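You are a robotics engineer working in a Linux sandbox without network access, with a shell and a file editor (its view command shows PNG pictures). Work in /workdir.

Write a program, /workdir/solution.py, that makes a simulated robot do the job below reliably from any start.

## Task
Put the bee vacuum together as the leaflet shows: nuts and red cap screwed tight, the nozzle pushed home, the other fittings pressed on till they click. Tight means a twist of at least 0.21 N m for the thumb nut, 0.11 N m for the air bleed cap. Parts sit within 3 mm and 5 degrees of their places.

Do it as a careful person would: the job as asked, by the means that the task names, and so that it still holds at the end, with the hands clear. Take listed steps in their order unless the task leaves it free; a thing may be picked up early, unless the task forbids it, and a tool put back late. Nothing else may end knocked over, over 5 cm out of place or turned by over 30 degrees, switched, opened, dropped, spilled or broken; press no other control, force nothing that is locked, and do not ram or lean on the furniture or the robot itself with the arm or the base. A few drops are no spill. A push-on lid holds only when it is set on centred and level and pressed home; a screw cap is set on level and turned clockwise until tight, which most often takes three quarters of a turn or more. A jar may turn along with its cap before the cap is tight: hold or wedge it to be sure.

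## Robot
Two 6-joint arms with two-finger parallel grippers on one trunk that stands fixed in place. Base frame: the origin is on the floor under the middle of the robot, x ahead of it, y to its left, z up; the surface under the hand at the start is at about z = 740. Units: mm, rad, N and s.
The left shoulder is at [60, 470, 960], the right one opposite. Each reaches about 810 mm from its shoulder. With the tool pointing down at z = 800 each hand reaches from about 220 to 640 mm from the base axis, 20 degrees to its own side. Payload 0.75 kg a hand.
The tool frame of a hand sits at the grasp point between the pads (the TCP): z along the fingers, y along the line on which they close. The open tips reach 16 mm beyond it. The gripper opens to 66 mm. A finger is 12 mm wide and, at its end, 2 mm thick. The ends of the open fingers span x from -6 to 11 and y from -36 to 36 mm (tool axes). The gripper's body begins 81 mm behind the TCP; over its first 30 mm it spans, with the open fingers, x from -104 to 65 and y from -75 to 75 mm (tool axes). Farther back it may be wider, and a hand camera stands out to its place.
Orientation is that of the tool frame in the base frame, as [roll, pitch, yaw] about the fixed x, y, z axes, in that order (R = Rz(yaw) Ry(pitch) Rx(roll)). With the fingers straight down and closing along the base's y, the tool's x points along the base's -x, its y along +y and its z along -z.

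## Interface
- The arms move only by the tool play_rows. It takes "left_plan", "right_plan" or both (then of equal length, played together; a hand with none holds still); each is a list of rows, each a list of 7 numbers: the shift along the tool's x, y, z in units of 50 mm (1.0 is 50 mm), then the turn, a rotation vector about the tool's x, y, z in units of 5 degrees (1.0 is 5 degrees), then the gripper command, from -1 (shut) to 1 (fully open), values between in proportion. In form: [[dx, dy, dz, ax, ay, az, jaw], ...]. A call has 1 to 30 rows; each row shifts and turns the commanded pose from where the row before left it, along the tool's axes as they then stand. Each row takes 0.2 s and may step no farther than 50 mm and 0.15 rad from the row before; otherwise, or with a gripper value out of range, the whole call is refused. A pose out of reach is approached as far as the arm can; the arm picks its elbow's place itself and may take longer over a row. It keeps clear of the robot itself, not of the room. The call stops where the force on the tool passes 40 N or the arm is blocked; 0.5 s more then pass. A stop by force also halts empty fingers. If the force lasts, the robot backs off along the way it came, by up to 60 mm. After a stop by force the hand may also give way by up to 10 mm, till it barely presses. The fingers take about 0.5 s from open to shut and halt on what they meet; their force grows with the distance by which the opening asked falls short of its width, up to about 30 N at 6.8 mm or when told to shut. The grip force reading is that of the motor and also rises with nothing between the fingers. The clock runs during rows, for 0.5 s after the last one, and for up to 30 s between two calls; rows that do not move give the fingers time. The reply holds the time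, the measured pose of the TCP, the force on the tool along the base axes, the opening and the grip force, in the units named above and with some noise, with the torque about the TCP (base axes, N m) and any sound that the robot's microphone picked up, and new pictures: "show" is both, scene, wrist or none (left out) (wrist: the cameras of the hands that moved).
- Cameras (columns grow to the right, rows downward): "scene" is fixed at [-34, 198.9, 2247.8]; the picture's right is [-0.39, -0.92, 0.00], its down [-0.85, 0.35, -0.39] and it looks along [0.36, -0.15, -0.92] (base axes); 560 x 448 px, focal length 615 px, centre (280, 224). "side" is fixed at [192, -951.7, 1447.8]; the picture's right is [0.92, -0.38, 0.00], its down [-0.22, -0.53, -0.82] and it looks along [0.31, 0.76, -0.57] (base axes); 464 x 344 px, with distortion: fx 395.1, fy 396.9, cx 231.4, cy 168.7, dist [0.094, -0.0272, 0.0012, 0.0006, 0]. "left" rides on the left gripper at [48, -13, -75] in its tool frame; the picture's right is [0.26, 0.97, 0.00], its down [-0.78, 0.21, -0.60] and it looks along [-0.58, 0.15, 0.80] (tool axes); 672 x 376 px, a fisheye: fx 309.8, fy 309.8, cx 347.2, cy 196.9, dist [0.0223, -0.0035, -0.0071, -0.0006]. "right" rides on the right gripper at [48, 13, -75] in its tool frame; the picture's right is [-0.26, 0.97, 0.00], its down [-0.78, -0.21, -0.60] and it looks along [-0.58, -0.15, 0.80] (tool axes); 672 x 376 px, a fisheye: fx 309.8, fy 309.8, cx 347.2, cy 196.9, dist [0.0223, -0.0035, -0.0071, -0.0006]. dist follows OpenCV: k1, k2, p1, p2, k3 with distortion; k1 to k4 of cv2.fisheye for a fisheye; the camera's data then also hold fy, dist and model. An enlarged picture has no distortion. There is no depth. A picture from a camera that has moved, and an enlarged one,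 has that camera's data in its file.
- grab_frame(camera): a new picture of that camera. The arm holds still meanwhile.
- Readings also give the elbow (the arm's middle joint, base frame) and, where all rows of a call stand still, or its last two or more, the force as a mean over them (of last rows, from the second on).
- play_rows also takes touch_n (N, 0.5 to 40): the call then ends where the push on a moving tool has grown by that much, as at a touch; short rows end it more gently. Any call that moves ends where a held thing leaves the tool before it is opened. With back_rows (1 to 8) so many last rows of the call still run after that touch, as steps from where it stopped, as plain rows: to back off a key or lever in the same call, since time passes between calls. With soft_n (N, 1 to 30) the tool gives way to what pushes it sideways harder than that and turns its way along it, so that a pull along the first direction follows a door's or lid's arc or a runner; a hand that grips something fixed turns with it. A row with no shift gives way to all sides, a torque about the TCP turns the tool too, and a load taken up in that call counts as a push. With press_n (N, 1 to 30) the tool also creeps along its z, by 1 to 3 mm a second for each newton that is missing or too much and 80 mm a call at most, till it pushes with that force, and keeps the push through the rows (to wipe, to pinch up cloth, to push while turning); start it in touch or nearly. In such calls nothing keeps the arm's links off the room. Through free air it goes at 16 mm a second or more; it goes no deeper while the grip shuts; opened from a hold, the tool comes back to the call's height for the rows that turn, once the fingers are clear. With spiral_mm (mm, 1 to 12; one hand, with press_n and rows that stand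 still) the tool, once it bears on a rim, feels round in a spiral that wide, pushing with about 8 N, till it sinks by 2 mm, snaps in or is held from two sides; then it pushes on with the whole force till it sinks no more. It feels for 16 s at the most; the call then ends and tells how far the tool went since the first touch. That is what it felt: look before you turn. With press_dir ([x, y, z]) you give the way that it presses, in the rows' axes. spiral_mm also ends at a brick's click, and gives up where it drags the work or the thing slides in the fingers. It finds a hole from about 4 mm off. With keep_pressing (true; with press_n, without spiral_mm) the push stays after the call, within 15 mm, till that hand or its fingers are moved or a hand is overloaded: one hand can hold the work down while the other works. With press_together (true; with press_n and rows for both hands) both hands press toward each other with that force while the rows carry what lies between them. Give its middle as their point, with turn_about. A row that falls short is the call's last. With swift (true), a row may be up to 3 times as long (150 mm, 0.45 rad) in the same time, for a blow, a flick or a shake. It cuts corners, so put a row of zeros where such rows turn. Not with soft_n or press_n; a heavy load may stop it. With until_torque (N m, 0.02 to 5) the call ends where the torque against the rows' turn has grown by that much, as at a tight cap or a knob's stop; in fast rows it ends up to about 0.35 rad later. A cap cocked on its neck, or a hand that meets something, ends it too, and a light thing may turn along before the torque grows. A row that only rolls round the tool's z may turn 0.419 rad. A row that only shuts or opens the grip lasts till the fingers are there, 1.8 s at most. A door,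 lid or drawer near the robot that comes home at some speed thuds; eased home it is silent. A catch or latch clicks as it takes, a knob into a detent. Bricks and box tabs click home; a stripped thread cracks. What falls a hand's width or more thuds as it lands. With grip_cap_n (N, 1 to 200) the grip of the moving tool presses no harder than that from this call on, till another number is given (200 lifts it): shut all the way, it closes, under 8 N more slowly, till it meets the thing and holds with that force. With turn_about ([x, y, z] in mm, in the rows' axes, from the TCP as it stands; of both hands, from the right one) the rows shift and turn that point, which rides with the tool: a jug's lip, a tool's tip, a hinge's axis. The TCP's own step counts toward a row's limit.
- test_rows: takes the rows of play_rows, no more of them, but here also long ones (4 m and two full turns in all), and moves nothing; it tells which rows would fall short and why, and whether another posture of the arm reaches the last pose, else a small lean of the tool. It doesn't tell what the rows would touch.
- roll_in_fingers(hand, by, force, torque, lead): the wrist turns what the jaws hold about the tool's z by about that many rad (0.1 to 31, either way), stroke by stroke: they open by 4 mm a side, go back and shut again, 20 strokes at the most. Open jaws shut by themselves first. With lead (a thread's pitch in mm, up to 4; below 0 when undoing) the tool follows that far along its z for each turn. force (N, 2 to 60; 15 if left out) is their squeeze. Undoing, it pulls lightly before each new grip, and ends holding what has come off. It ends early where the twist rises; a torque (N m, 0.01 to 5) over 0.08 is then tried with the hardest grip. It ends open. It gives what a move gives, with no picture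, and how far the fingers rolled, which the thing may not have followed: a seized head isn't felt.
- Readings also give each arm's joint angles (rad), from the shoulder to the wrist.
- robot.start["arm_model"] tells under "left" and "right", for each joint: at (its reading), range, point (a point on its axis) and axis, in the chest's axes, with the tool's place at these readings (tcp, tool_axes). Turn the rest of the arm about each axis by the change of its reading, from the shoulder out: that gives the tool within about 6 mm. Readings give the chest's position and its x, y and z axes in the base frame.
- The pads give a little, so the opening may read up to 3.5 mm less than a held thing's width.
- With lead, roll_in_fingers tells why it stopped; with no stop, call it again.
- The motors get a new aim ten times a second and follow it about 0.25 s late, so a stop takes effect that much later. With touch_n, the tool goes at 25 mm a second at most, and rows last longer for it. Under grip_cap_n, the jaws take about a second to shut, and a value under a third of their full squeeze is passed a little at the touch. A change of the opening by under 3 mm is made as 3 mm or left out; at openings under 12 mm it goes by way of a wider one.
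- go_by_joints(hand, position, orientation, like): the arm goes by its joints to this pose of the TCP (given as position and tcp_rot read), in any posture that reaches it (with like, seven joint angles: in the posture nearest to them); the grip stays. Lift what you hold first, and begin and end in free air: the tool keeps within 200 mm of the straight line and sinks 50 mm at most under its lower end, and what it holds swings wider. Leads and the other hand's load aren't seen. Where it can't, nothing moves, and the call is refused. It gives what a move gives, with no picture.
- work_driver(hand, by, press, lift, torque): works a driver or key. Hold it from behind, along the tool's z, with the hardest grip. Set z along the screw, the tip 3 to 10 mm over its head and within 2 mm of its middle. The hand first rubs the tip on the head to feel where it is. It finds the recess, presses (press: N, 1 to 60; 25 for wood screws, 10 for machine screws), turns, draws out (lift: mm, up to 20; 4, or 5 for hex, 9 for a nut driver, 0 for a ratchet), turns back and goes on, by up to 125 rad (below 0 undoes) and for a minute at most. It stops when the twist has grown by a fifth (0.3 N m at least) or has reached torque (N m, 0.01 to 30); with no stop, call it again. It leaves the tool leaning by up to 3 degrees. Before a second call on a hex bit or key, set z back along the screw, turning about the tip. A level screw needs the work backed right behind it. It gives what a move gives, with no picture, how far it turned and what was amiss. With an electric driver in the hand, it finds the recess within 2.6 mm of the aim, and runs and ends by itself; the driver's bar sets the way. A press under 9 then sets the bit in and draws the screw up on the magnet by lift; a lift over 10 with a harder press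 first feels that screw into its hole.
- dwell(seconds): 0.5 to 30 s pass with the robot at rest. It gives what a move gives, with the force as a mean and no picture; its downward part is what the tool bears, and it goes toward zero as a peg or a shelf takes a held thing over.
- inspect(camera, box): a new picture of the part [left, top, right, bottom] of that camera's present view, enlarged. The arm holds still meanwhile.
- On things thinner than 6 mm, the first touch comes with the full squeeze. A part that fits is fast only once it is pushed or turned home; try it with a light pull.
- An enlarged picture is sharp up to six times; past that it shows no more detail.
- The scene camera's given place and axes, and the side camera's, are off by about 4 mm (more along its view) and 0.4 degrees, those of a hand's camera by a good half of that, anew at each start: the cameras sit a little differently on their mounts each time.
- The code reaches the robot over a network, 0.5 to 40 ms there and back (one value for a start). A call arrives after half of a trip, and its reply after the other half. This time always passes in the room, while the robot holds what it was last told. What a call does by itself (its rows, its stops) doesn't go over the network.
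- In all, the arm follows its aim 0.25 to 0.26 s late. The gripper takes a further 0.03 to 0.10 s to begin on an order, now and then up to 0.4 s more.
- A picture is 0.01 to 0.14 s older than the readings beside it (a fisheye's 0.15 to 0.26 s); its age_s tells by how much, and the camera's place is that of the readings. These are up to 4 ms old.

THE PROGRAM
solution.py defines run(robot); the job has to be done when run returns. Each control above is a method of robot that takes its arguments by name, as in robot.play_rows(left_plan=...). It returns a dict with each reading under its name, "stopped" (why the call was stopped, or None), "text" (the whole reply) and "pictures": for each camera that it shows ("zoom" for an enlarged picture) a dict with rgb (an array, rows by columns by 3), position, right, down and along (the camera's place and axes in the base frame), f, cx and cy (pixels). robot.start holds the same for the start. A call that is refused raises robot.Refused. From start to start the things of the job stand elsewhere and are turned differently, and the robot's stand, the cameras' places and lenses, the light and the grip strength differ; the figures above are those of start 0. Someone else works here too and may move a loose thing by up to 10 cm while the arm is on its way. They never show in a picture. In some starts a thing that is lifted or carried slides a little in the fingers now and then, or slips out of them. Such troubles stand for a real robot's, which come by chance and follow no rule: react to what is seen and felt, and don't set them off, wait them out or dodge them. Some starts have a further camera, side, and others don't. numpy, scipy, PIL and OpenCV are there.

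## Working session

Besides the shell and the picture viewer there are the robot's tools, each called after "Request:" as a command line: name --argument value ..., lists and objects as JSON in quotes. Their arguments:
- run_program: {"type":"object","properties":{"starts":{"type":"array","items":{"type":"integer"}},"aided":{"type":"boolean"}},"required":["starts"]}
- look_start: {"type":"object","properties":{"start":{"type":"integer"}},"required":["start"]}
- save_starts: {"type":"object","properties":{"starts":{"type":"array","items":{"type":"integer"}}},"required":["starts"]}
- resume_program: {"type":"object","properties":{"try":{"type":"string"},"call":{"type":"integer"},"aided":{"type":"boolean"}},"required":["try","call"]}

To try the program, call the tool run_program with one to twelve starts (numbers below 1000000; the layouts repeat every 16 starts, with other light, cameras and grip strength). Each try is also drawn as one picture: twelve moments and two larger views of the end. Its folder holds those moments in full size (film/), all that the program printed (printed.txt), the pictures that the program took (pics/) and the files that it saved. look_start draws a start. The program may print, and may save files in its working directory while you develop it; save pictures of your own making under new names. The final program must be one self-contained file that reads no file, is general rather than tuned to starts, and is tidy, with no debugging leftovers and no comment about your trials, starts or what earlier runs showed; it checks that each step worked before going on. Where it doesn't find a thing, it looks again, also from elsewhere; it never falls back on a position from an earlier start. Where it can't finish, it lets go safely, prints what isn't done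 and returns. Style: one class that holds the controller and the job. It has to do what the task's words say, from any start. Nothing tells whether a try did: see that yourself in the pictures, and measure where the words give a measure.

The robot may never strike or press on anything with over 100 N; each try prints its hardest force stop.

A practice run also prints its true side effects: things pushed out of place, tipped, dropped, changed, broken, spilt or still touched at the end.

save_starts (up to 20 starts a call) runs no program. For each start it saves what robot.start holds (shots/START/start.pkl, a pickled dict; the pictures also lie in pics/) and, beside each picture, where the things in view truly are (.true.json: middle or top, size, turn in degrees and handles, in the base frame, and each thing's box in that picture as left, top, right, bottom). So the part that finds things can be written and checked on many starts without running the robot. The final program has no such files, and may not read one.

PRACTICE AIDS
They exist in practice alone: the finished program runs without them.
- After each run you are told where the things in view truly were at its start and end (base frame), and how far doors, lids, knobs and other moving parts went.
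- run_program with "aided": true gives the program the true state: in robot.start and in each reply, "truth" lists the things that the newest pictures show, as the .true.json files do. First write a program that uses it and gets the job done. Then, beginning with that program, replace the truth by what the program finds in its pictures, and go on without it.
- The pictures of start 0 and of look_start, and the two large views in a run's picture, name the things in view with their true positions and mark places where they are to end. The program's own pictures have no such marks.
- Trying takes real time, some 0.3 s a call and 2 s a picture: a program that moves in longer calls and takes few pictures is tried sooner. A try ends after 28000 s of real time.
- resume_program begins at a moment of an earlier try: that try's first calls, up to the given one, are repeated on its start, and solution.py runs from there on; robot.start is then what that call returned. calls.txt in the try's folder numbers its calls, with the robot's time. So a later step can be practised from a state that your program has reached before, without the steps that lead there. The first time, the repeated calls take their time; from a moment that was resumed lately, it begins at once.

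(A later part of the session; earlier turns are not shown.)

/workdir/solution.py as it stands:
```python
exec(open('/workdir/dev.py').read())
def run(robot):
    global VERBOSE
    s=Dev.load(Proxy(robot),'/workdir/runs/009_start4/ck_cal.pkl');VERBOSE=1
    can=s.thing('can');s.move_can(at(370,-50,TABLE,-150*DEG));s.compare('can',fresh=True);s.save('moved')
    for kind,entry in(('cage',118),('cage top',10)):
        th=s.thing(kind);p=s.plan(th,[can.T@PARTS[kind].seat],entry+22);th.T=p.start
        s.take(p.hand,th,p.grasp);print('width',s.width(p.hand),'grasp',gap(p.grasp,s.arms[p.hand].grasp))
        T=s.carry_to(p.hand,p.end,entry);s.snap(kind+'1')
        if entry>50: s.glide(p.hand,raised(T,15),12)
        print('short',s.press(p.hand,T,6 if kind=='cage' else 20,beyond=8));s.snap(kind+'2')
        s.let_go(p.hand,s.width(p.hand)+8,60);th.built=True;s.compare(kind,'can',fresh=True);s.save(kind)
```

```bash
cd /workdir; wc -l src/*.py dev.py solution.py; cat src/a_geometry.py src/b_models.py
```

```text
  146 src/a_geometry.py
  148 src/b_models.py
  162 src/c_vision.py
   63 src/d_space.py
   29 src/e_parts.py
  317 src/f_control.py
  158 src/g_handling.py
   83 dev.py
   12 solution.py
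 1118 total
"""Assembles the bee vacuum with two arms. Lengths are in mm, angles in rad, poses are 4 x 4 matrices."""
from types import SimpleNamespace as Record

import cv2
import numpy as np
from scipy.optimize import least_squares
from scipy.spatial.transform import Rotation

DEG = np.pi / 180
TABLE = 740.0
HANDS = ('left', 'right')
SIDE = {'left': 1, 'right': -1}
OTHER = {'left': 'right', 'right': 'left'}


# ---------------------------------------------------------------- geometry

def pose(rotation=None, position=(0, 0, 0)):
    result = np.eye(4)
    if rotation is not None:
        result[:3, :3] = rotation
    result[:3, 3] = position
    return result


def inv(T):
    return pose(T[:3, :3].T, -T[:3, :3].T @ T[:3, 3])


def rot(x=0.0, y=0.0, z=0.0):
    return cv2.Rodrigues(np.array([x, y, z], float))[0]


def rotvec(rotation):
    return Rotation.from_matrix(rotation).as_rotvec()


def at(x=0.0, y=0.0, z=0.0, yaw=0.0):
    return pose(rot(z=yaw), (x, y, z))


def step(vector):
    """The pose given by a shift and a rotation vector."""
    return pose(rot(*vector[3:]), vector[:3])


def gap(A, B):
    """Shift and rotation vector that lead from pose A to pose B, in A's axes."""
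    return np.r_[A[:3, :3].T @ (B[:3, 3] - A[:3, 3]), rotvec(A[:3, :3].T @ B[:3, :3])]


def apply(T, points):
    return np.asarray(points, float) @ T[:3, :3].T + T[:3, 3]


def norm(vector):
    return float(np.linalg.norm(vector))


def wrap(angle):
    return (angle + np.pi) % (2 * np.pi) - np.pi


def yaw_of(T):
    return np.arctan2(T[1, 0] - T[0, 1], T[0, 0] + T[1, 1])


def lean_of(T):
    return np.arccos(np.clip(T[2, 2], -1, 1))


def raised(T, height):
    return at(z=height) @ T


def upright(T, z=None):
    return at(T[0, 3], T[1, 3], T[2, 3] if z is None else z, yaw_of(T))


def down(heading=0.0, tilt=0.0):
    """Tool axes with the fingers down, the camera looking along heading, the tips leaning that way by tilt."""
    return rot(z=heading) @ rot(y=np.pi - tilt)


# ---------------------------------------------------------------- the arms

UPPER_ARM = np.array([59.5, 0, 300.0])
FOREARM = 300.0
WRIST_TO_TCP = 199.8
JOINT_LOW = np.array([-3.05, -1.81, 0.33, -1.9, 0.2, -3.05])
JOINT_HIGH = np.array([3.05, 1.22, 3.1, 1.9, 2.19, 3.05])


def shoulder(hand):
    return np.array([60.0, 470.0 * SIDE[hand], 960.0])


def chain(hand, q):
    """Tool pose at the joint angles q, with each joint's axis and a point on it."""
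    waist = rot(z=q[0])
    elbow = shoulder(hand) + waist @ rot(y=q[1]) @ UPPER_ARM
    forearm = waist @ rot(y=q[1] + q[2])
    wrist = elbow + FOREARM * forearm[:, 2]
    rolled = forearm @ rot(z=q[3])
    tool = rolled @ rot(y=q[4]) @ rot(z=q[5])
    axes = np.array([waist[:, 2], waist[:, 1], waist[:, 1], forearm[:, 2], rolled[:, 1], tool[:, 2]])
    points = np.array([shoulder(hand), shoulder(hand), elbow, wrist, wrist, wrist])
    return pose(tool, wrist + WRIST_TO_TCP * tool[:, 2]), axes, points


def forward(hand, q):
    return chain(hand, q)[0]


def levers(hand, q, behind=0.0):
    """Shift of a point of the tool's axis per rad of each joint."""
    T, axes, points = chain(hand, q)
    return np.cross(axes, T[:3, 3] - behind * T[:3, 2] - points)


def joints(hand, T):
    """Joint angles for a tool pose, elbow up; a pose out of reach gives a straight arm."""
    wrist = T[:3, 3] - WRIST_TO_TCP * T[:3, 2] - shoulder(hand)
    upper, offset = norm(UPPER_ARM), np.arctan2(UPPER_ARM[0], UPPER_ARM[2])
    bend = np.arccos(np.clip((wrist @ wrist - upper ** 2 - FOREARM ** 2) / (2 * upper * FOREARM), -1, 1))
    waist = np.arctan2(wrist[1], wrist[0])
    lift = (np.arctan2(np.hypot(*wrist[:2]), wrist[2]) - offset
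            - np.arctan2(FOREARM * np.sin(bend), upper + FOREARM * np.cos(bend)))
    R = (rot(z=waist) @ rot(y=lift + bend + offset)).T @ T[:3, :3]
    return np.array([waist, lift, bend + offset, np.arctan2(R[1, 2], R[0, 2]), np.arccos(np.clip(R[2, 2], -1, 1)),
                     np.arctan2(R[2, 1], -R[2, 0])])


def room_in_joints(q):
    return float(np.min(np.minimum(q - JOINT_LOW, JOINT_HIGH - q)))


def play(hand, q):
    """Middle and half width of the band by which each joint stays behind its aim."""
    load = levers(hand, q, 110)[1, 2] / 400
    middle = np.array([0, 0.93 * load, -0.42, 0, 0, 0])
    half = np.array([0.1, 0.65 * abs(load) + 0.01, 0.3, 0.1, 0.12, 0.18])
    return middle * DEG, half * DEG


GIVE = np.array([0.16, 0.16, 0.2, 0.4, 0.4, 0.8]) * DEG / 1000  # rad per N mm


# ---------------------------------------------------------------- edge models of the parts

ORIGIN = np.eye(4)


def circle(r, z, frame=ORIGIN, count=40, span=(0, 360)):
    a = (span[0] + (np.arange(count) + 0.5) / count * (span[1] - span[0])) * DEG
    points = np.c_[r * np.cos(a), r * np.sin(a), np.full(count, z)]
    return 'edges', (apply(frame, points), np.c_[-np.sin(a), np.cos(a), 0 * a] @ frame[:3, :3].T)


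def line(p, q, frame=ORIGIN, count=10):
    p, q = apply(frame, [p, q])
    share = (np.arange(count)[:, None] + 1) / (count + 1)
    return 'edges', (p + share * (q - p), np.tile((q - p) / norm(q - p), (count, 1)))


def flank(r0, z0, r1, z1, frame=ORIGIN, count=8):
    """The two outlines of a cone, which depend on the point of view."""
    return 'flanks', (r0, z0, r1, z1, frame, count)


def tube(outer, inner, z0, z1, frame=ORIGIN):
    return 'tubes', (outer, inner, z0, z1, inv(frame))


def solid(planes, frame=ORIGIN):
    """The convex body of all points p with plane[:3] . p < plane[3]."""
    planes = np.array(planes, float)
    normals = planes[:, :3] @ frame[:3, :3].T
    return 'solids', (normals, planes[:, 3] + normals @ frame[:3, 3])


def block(low, high, frame=ORIGIN):
    return solid(np.r_[np.c_[np.eye(3), high], -np.c_[np.eye(3), low]], frame)


def turned(*profile, bore=0.0):
    """Edges and body of a part of revolution, from (radius, height) pairs going up."""
    pieces = [circle(r, z) for r, z in profile]
    for (r0, z0), (r1, z1) in zip(profile, profile[1:]):
        if z1 > z0:
            pieces.append(tube(min(r0, r1), bore, z0, z1))
        if z1 > z0 + 3.5:
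            pieces.append(flank(r0, z0, r1, z1))
    return pieces


def model(pieces):
    shape = Record(**{kind: [data for name, data in pieces if name == kind]
                      for kind in ('edges', 'flanks', 'tubes', 'solids')})
    shape.points = np.vstack([points for points, _ in shape.edges])
    shape.low, shape.high = shape.points.min(0), shape.points.max(0)
    return shape


LUGS = [at(yaw=angle * DEG) @ at(98) for angle in (90, 200, 340)]
BETWEEN_LUGS = ((100, 190), (210, 330), (350, 440))
MOTOR_SEAT = at(-44, 24.1)
BLEED_NECK = at(0, -56.9)
BATTERY_BAY = at(49, 20)
ELBOW_TUBE = pose(rot(x=np.pi / 2), (0, 0, 55))


def can_model():
    pieces = [tube(75, 72, 0, 120), tube(83, 72, 108.5, 114), tube(75, 0, 0, 3), circle(75, 0), flank(75, 0, 75, 100),
              circle(75, 120), circle(72, 120, count=60), circle(60, 20)]
    pieces += [circle(83, z, count=20, span=span) for span in BETWEEN_LUGS for z in (108.5, 114)]
    for lug in LUGS:
        pieces += [block((-20, -11, 107), (11, 11, 112.5), lug), line((11, -11, 112.5), (11, 11, 112.5), lug, 6),
                   tube(3, 0, 112.5, 134, lug), flank(3, 112.5, 3, 133, lug, 5), circle(2, 136, lug, 8)]
        pieces += [line((-15, y, 112.5), (11, y, 112.5), lug, 6) for y in (-11, 11)]
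    return model(pieces)


def plate_model():
    pieces = [tube(82.5, 0, 0, 6), tube(14, 11.7, 6, 26.4), circle(14, 26.4), circle(11.7, 26.4),
              flank(14, 6, 14, 26.4, count=4),
              tube(23.65, 20.5, 6, 10.8, MOTOR_SEAT), circle(23.65, 10.8, MOTOR_SEAT), circle(20.5, 6, MOTOR_SEAT),
              circle(23.65, 6, MOTOR_SEAT), circle(3.76, 6, MOTOR_SEAT, 8),
              tube(9.6, 6.7, 6, 17.6, BLEED_NECK), circle(9.6, 17.6, BLEED_NECK, 20), circle(6.7, 17.6, BLEED_NECK, 20)]
    pieces += [circle(3.76, 6, MOTOR_SEAT @ at(yaw=k * 60 * DEG) @ at(12), 8) for k in range(6)]
    pieces += [circle(82.5, 6, count=24, span=span) for span in BETWEEN_LUGS]
    for lug in LUGS:
        pieces += [circle(12, 6, lug, 12, (-86, 86)), circle(3.5, 6, lug, 12), tube(12, 3.5, 0, 6, lug)]
        pieces += [line((-16, y, 6), (-4, y, 6), lug, 3) for y in (-11.2, 11.2)]
    for bay in (BATTERY_BAY, BATTERY_BAY @ at(yaw=np.pi)):
        pieces += [block((15.6, -26.5, 6), (18.5, 26.5, 18.2), bay), block((-18.5, 23.6, 6), (18.5, 26.5, 18.2), bay)]
        for x, y, z in ((18.5, 26.5, 6), (18.5, 26.5, 18.2), (15.6, 23.6, 6)):
            pieces += [line((x, -y, z), (x, y, z), bay, 8), line((-x, y, z), (x, y, z), bay, 6)]
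    return model(pieces)


def battery_model():
    pieces = [block((-15, -23, 0), (15, 23, 48.8))]
    for frame in (ORIGIN, at(yaw=np.pi)):
        for z in (0, 16, 48.8):
            pieces += [line((15, -23, z), (15, 23, z), frame), line((-15, 23, z), (15, 23, z), frame, 7)]
        pieces += [line((14.5, y, 0), (14.5, y, 48.8), frame) for y in (-22.5, 22.5)]
    return model(pieces)


def elbow_model():
    pieces = turned((18.5, 0), (18.5, 24), bore=14) + [circle(14, 0), tube(14, 0, 21, 40), flank(14, 26, 14, 40, count=3)]
    for angle in (np.arange(6) + 0.5) * 15 * DEG:
        frame = pose(rot(x=angle), (0, -15 * (1 - np.cos(angle)), 40 + 15 * np.sin(angle)))
        pieces += [tube(14, 0, -3.5, 3.5, frame), flank(14, -2, 14, 2, frame, 1)]
    return model(pieces + [tube(14, 0, 15, 75, ELBOW_TUBE), flank(14, 15, 14, 75, ELBOW_TUBE, 12),
                           circle(14, 75, ELBOW_TUBE)])


def finger_corners(opening, back):
    """Corners of both fingers' cross-sections at a distance back from the tips."""
    return [(x, side * (opening / 2 + y), 16 - back) for side in (1, -1)
            for x in (-1.5 - 0.342 * back, 8.5 + 0.202 * back) for y in (0.091 * back, 1.67 + 0.429 * back)]


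def finger_model(opening):
    tip, middle, far = (np.reshape(finger_corners(opening, back), (2, 4, 3)) for back in (0, 25, 30))
    pieces = []
    for k, side in enumerate((1, -1)):
        pieces += [line(tip[k, 2], tip[k, 0], count=8), line(tip[k, 0], far[k, 0], count=20),
                   line(tip[k, 3], middle[k, 3], count=20), line(tip[k, 2], tip[k, 3], count=2),
                   solid([(0, 0, 1, 16), (0, 0, -1, 90), (1, 0, 0.202, 11.7), (-1, 0, 0.342, 7),
                          (0, -side, 0, -opening / 2), (0, side, 0.429, opening / 2 + 8.5)])]
    return model(pieces)


SHAPES = {
    'can': can_model(),
    'cage': model([tube(50, 48, 86, 100), circle(50, 100, count=60), circle(48, 100, count=60), circle(49.5, 0),
                   circle(50, 86), flank(50, 5, 50, 100), tube(50, 48, 0, 86), tube(49, 0, 0, 3)]),
    'cage top': model(turned((50, 6), (50, 9), bore=11.85) + turned((15, 9), (15, 22), bore=11.85) + [circle(11.85, 22)]),
    'ring': model([tube(83.5, 75.5, 0, 8)] + [circle(r, z, count=60) for r in (83.5, 75.5) for z in (0, 8)]),
    'plate': plate_model(),
    'nut': model(turned((13.7, 5), (13.7, 16), bore=3.26) + [circle(3.26, 16, count=16)]),
    'cap': model(turned((14.3, 0), (14.3, 15), (13.5, 16))),
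    'filter': model(turned((19.5, 0), (19.5, 16.2), (18, 18))),
    'motor': model(turned((27, 0), (27, 32.7), (27, 45.5), (27, 61), (22, 63), (17.3, 63), (17.3, 75))
                   + [circle(r + d, 75, count=16) for r in (3.5, 7.5, 11.5) for d in (-0.75, 0.75)]),
    'battery': battery_model(),
    'muffler': model(turned((22.4, 0), (22.4, 21.8), (18.9, 26))),
    'elbow': elbow_model(),
    'nozzle': model([circle(17, 0), flank(17, 0, 17, 60.5), flank(17, 60.5, 11, 90), circle(11, 90),
                     circle(8.7, 90, count=20), tube(17, 8.7, 0, 60.5), tube(11, 8.7, 60.5, 90)]),
}
```

```bash
cd /workdir; cat src/c_vision.py src/d_space.py src/e_parts.py
```

```text
# ---------------------------------------------------------------- fitting models to pictures

def camera_pose(picture):
    axes = np.c_[picture['right'], picture['down'], picture['along']]
    return pose(Rotation.from_matrix(axes).as_matrix(), picture['position'])


def make_view(picture, camera):
    """A picture without distortion, taken from the given camera pose."""
    rgb = np.asarray(picture['rgb'])
    return Record(rgb=rgb, image=np.log(cv2.GaussianBlur(rgb.astype(np.float32), (0, 0), 0.8) + 25), f=picture['f'],
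                  centre=np.array([picture['cx'], picture['cy']]) - 0.5, camera=camera, ridges=None)


def pixels(view, points):
    """Where points, given in the camera's axes, lie in the picture."""
    return view.centre + view.f * points[..., :2] / np.maximum(points[..., 2:], 1)


def in_picture(view, uv, margin=3):
    return np.all((uv > margin) & (uv < np.array(view.image.shape[1::-1]) - 1 - margin), axis=-1)


def outline(shape, eye):
    """Points and directions of a shape's edges as seen from eye, and which of them exist from there."""
    points, tangents = [p for p, _ in shape.edges], [t for _, t in shape.edges]
    exists = [np.ones(len(p), bool) for p in points]
    for r0, z0, r1, z1, frame, count in shape.flanks:
        x, y, z = apply(inv(frame), eye)
        cosine = (r0 + (r1 - r0) / (z1 - z0) * (z - z0)) / max(np.hypot(x, y), 1e-6)
        for side in (1, -1):
            a = np.arctan2(y, x) + side * np.arccos(np.clip(cosine, -1, 1))
            p, t = line((r0 * np.cos(a), r0 * np.sin(a), z0), (r1 * np.cos(a), r1 * np.sin(a), z1), frame, count)[1]
            points.append(p)
            tangents.append(t)
            exists.append(np.full(count, abs(cosine) < 0.95))
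    return np.vstack(points), np.vstack(tangents), np.concatenate(exists)


def hidden_by(shape, points, eye, margin=0.25):
    """Which of the points the shape's bodies hide from eye; all in the shape's axes."""
    hidden = np.zeros(len(points), bool)
    for outer, inner, z0, z1, frame in shape.tubes:
        p = apply(frame, points)
        ray = apply(frame, eye) - p
        rise = np.where(abs(ray[:, 2]) < 1e-6, 1e-6, ray[:, 2])
        a, b = (z0 + margin - p[:, 2]) / rise, (z1 - margin - p[:, 2]) / rise
        enter, leave = np.maximum(np.minimum(a, b), 0), np.minimum(np.maximum(a, b), 1)
        nearest = np.clip(-(p[:, :2] * ray[:, :2]).sum(1) / ((ray[:, :2] ** 2).sum(1) + 1e-9), enter, leave)
        r = [np.hypot(*(p[:, :2] + t[:, None] * ray[:, :2]).T) for t in (enter, leave, nearest)]
        hidden |= (leave > enter) & (r[2] < outer - margin) & (np.maximum(r[0], r[1]) > inner + margin)
    for normals, limits in shape.solids:
        slope = (eye - points) @ normals.T
        slope = np.where(abs(slope) < 1e-6, 1e-6, slope)
        t = (limits - margin - points @ normals.T) / slope
        hidden |= np.where(slope < 0, t, 0).max(1, initial=0) < np.where(slope > 0, t, 1).min(1, initial=1)
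    return hidden


def visible_edges(view, shape, T, blockers=()):
    """The edge points of a shape at pose T that the view shows, with their pixels and normals there."""
    seen = inv(view.camera) @ T
    eye = inv(seen)[:3, 3]
    points, tangents, shown = outline(shape, eye)
    local = apply(seen, points)
    uv = pixels(view, local)
    shown &= (local[:, 2] > 10) & in_picture(view, uv) & ~hidden_by(shape, points, eye)
    for other, place in blockers:
        shown &= ~hidden_by(other, apply(inv(place) @ T, points), apply(inv(place), view.camera[:3, 3]), -0.3)
    along = pixels(view, local + 0.1 * tangents @ seen[:3, :3].T) - uv
    along /= np.linalg.norm(along, axis=1)[:, None] + 1e-9
    return points[shown], uv[shown], np.c_[-along[:, 1], along[:, 0]][shown]


def nearest_edges(view, uv, normals, reach):
    """Signed distance from each pixel to the picture's edge along its normal, and that edge's weight."""
    steps = np.arange(-int(reach) - 3, int(reach) + 4)
    profile = 0
    for aside in (-2, 0, 2):
        spots = uv[:, None] + steps[:, None] * normals[:, None] + aside * normals[:, None, ::-1] * (1, -1)
        profile = profile + cv2.remap(view.image, spots.astype(np.float32), None, cv2.INTER_LINEAR,
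                                      borderMode=cv2.BORDER_REPLICATE) / 3
    slope = np.linalg.norm(profile[:, 2:] - profile[:, :-2], axis=2)
    middle = slope[:, 1:-1]
    peaks = (middle >= slope[:, :-2]) & (middle > slope[:, 2:]) & (middle > 0.045)
    score = peaks * np.sqrt(np.minimum(middle, 0.5)) * np.exp(-0.5 * (steps[2:-2] / (0.6 * reach)) ** 2)
    best, rows = score.argmax(1) + 1, np.arange(len(uv))
    before, top, after = slope[rows, best - 1], slope[rows, best], slope[rows, best + 1]
    shift = np.clip(0.5 * (before - after) / np.minimum(before - 2 * top + after, -1e-6), -0.5, 0.5)
    return steps[1:-1][best] + shift, np.where(score.max(1) > 0, np.minimum(top / 0.15, 1), 0)


def ridge_maps(view):
    """Edge strength of the half-size picture for eight directions."""
    if view.ridges is None:
        small = cv2.resize(view.image, None, fx=0.5, fy=0.5, interpolation=cv2.INTER_AREA)
        gx, gy = cv2.Sobel(small, -1, 1, 0) / 4, cv2.Sobel(small, -1, 0, 1) / 4
        xx, xy, yy = (gx * gx).sum(2), (gx * gy).sum(2), (gy * gy).sum(2)
        strength = np.sqrt(xx + yy) + 1e-6
        view.ridges = [(np.minimum(strength / 0.35, 1) * ((xx * c * c + 2 * xy * c * s + yy * s * s) / strength ** 2) ** 4)
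                       .astype(np.float32) for c, s in zip(np.cos(np.arange(8) * np.pi / 8), np.sin(np.arange(8) * np.pi / 8))]
    return view.ridges


def shifts(xs, ys, zs=(0,), yaws=(0,)):
    """All combinations of these shifts and turns about z, as poses."""
    x, y, z, yaw = np.array(np.meshgrid(xs, ys, zs, yaws), float).reshape(4, -1)
    result = np.tile(np.eye(4), (len(x), 1, 1))
    result[:, :3, 3] = np.c_[x, y, z]
    result[:, 0, 0] = result[:, 1, 1] = np.cos(yaw)
    result[:, 1, 0], result[:, 0, 1] = np.sin(yaw), -np.sin(yaw)
    return result


def span(half, pitch):
    count = int(np.ceil(half / pitch))
    return np.arange(-count, count + 1) * pitch


def search(view, shape, T, candidates, blockers=(), blur=5):
    """The one among candidate poses near T whose edges agree best with the picture, and its score."""
    points, _, normals = visible_edges(view, shape, T, blockers)
    if len(points) < 8:
        return T, 0.0
    every = 1 + len(points) // 250
    points, normals = points[::every], normals[::every]
    maps = np.array([cv2.GaussianBlur(cv2.dilate(m, np.ones((blur, blur))), (0, 0), blur / 2) for m in ridge_maps(view)])
    direction = np.round(np.arctan2(normals[:, 1], normals[:, 0]) / (np.pi / 8)).astype(int) % 8
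    scores = []
    for first in range(0, len(candidates), 1000):
        seen = inv(view.camera) @ candidates[first:first + 1000]
        uv = pixels(view, points @ seen[:, :3, :3].transpose(0, 2, 1) + seen[:, None, :3, 3])
        inside = in_picture(view, uv)
        uv = np.where(inside[..., None], uv / 2, 0).astype(int)
        scores.append(np.where(inside, maps[direction, uv[..., 1], uv[..., 0]], 0.12).mean(1))
    scores = np.concatenate(scores)
    return candidates[scores.argmax()], float(scores.max())


def fit(view, shape, T, doubt, blockers=(), reaches=(12, 8, 5, 3, 2.5), prior=None):
    """Draws a shape's pose onto the picture's edges. doubt: how far, along its own axes, it may be from the prior."""
    prior = T if prior is None else prior
    firmness = np.diag(1 / np.array(doubt, float) ** 2)
    for reach in reaches:
        points, uv, normals = visible_edges(view, shape, T, blockers)
        if len(points) < 8:
            return Record(T=T, share=0.0, count=0, information=np.zeros((6, 6)))
        distance, weight = nearest_edges(view, uv, normals, reach)
        wanted = (uv * normals).sum(1) + distance
        for round_ in range(4):
            seen = inv(view.camera) @ T
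            local = apply(seen, points)
            miss = wanted - (pixels(view, local) * normals).sum(1)
            pull = view.f / local[:, 2:] * np.c_[normals, -(normals * local[:, :2]).sum(1) / local[:, 2]] @ seen[:3, :3]
            jacobian = np.c_[pull, np.cross(points, pull)]
            trust = weight / (1 + (miss / max(0.6, 0.6 * reach / (1 + round_))) ** 2) / 4
            information = jacobian.T @ (jacobian * trust[:, None])
            T = T @ step(np.linalg.solve(information + firmness, jacobian.T @ (trust * miss) + firmness @ gap(T, prior)))
    agree = (abs(miss) < 1.5) & (weight > 0)
    return Record(T=T, share=float(agree.mean()), count=int(agree.sum()), information=information)


# ---------------------------------------------------------------- room for the hand

HAND_BODY = np.array(
    [(x, y, z) for x in (-35, 0, 35) for y in (-75, -38, 0, 38, 75) for z in (-81, -111)]
    + [(x, y, z) for x, z in ((-60, -105), (-100, -100), (-110, -140)) for y in (-25, 25)]
    + [(x, y, z) for x in (42, 65) for y in (-24, 0, 24) for z in (-68, -90)]
    + [(40 * np.cos(a), 40 * np.sin(a), z) for a in np.arange(6) * 60 * DEG for z in (-160, -215)], float)


def distance_to(shape, points):
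    """Distance of each point from the shape's bodies, negative inside."""
    result = np.full(len(points), 1e3)
    for outer, inner, z0, z1, frame in shape.tubes:
        x, y, z = apply(frame, points).T
        r = np.hypot(x, y)
        aside = np.maximum(r - outer, inner - r if inner else -1e3)
        along = np.maximum(z0 - z, z - z1)
        result = np.minimum(result, np.where((aside > 0) & (along > 0), np.hypot(aside, along), np.maximum(aside, along)))
    for normals, limits in shape.solids:
        result = np.minimum(result, (points @ normals.T - limits).max(1))
    return result


def clearance(points, obstacles):
    """Distance of each point from the nearest of the obstacles, as far as it is under about 40 mm."""
    result = np.full(len(points), 40.0)
    for shape, T in obstacles:
        local = apply(inv(T), points)
        near = np.all((local > shape.low - 40) & (local < shape.high + 40), axis=1)
        if near.any():
            result[near] = np.minimum(result[near], distance_to(shape, local[near]))
    return result


def hand_room(hand, T, opening, obstacles):
    """How much room the hand has at this pose, in mm; under 0 it touches something or is out of reach."""
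    q = joints(hand, T)
    if room_in_joints(q) < 0.02:
        return -100.0
    fingers = apply(T, [p for back in (0, 8, 18, 30, 45, 65) for p in finger_corners(opening, back)])
    body = apply(T, HAND_BODY)
    room = clearance(np.r_[fingers, body], obstacles)
    return min(3 * room[:len(fingers)].min(), room[len(fingers):].min(), body[:, 2].min() - TABLE,
               10 + 200 * room_in_joints(q))


def strain(hand, T):
    """How far the wrist is twisted from its easy posture."""
    q = joints(hand, T)
    return abs(q[3]) + 0.5 * abs(q[5]) + 3 * max(0.0, 0.6 - q[4]) + 3 * max(0.0, 0.7 - q[2])


def between(A, B, share):
    return A @ step(share * gap(A, B))


def eased(length, pace):
    """Shares of a way of this length, row by row, with a gentle start and end."""
    count = max(1, int(np.ceil(1.4 * length / pace + min(2.0, length / 5))))
    t = np.arange(1, count + 1) / count
    return t - 0.4 * np.sin(2 * np.pi * t) / (2 * np.pi) if count > 2 else t


# ---------------------------------------------------------------- what is known of each part

GOOD_SHARE = 0.5  # of a model's edges must be found in a picture


def part(pinch, width, opening, seat, round=True, wall=0.0):
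    """pinch: height at which it is taken; wall: radius of the wall by which it is taken; seat: its place on the can."""
    return Record(pinch=pinch, width=width, opening=opening, seat=seat, round=round, wall=wall)


PLATE_SEAT = at(z=122)
PARTS = {
    'can': part(108, 22, 50, ORIGIN, round=False),
    'cage': part(93, 2, 30, at(z=4), wall=49),
    'cage top': part(17, 30, 52, at(z=98)),
    'ring': part(8, 8, 30, at(z=114), wall=79.5),
    'plate': part(16, 28, 46, PLATE_SEAT, round=False),
    'nut': part(12, 27.4, 48, at(z=128)),
    'cap': part(11, 28.6, 48, PLATE_SEAT @ BLEED_NECK @ at(z=6)),
    'filter': part(13, 39, 58, PLATE_SEAT @ MOTOR_SEAT @ at(z=6)),
    'motor': part(50, 54, 66, PLATE_SEAT @ MOTOR_SEAT @ at(z=6)),
    'battery': part(38, 30, 52, PLATE_SEAT @ BATTERY_BAY @ at(z=6), round=False),
    'muffler': part(14, 44.8, 64, PLATE_SEAT @ MOTOR_SEAT @ at(z=69)),
    'elbow': part(55, 28, 50, PLATE_SEAT @ at(z=6), round=False),
    'nozzle': part(40, 34, 56, PLATE_SEAT @ at(z=6) @ ELBOW_TUBE @ at(z=50)),
}
PINCH = at(3, 0, 10)  # the point between the pads at which things are taken
```

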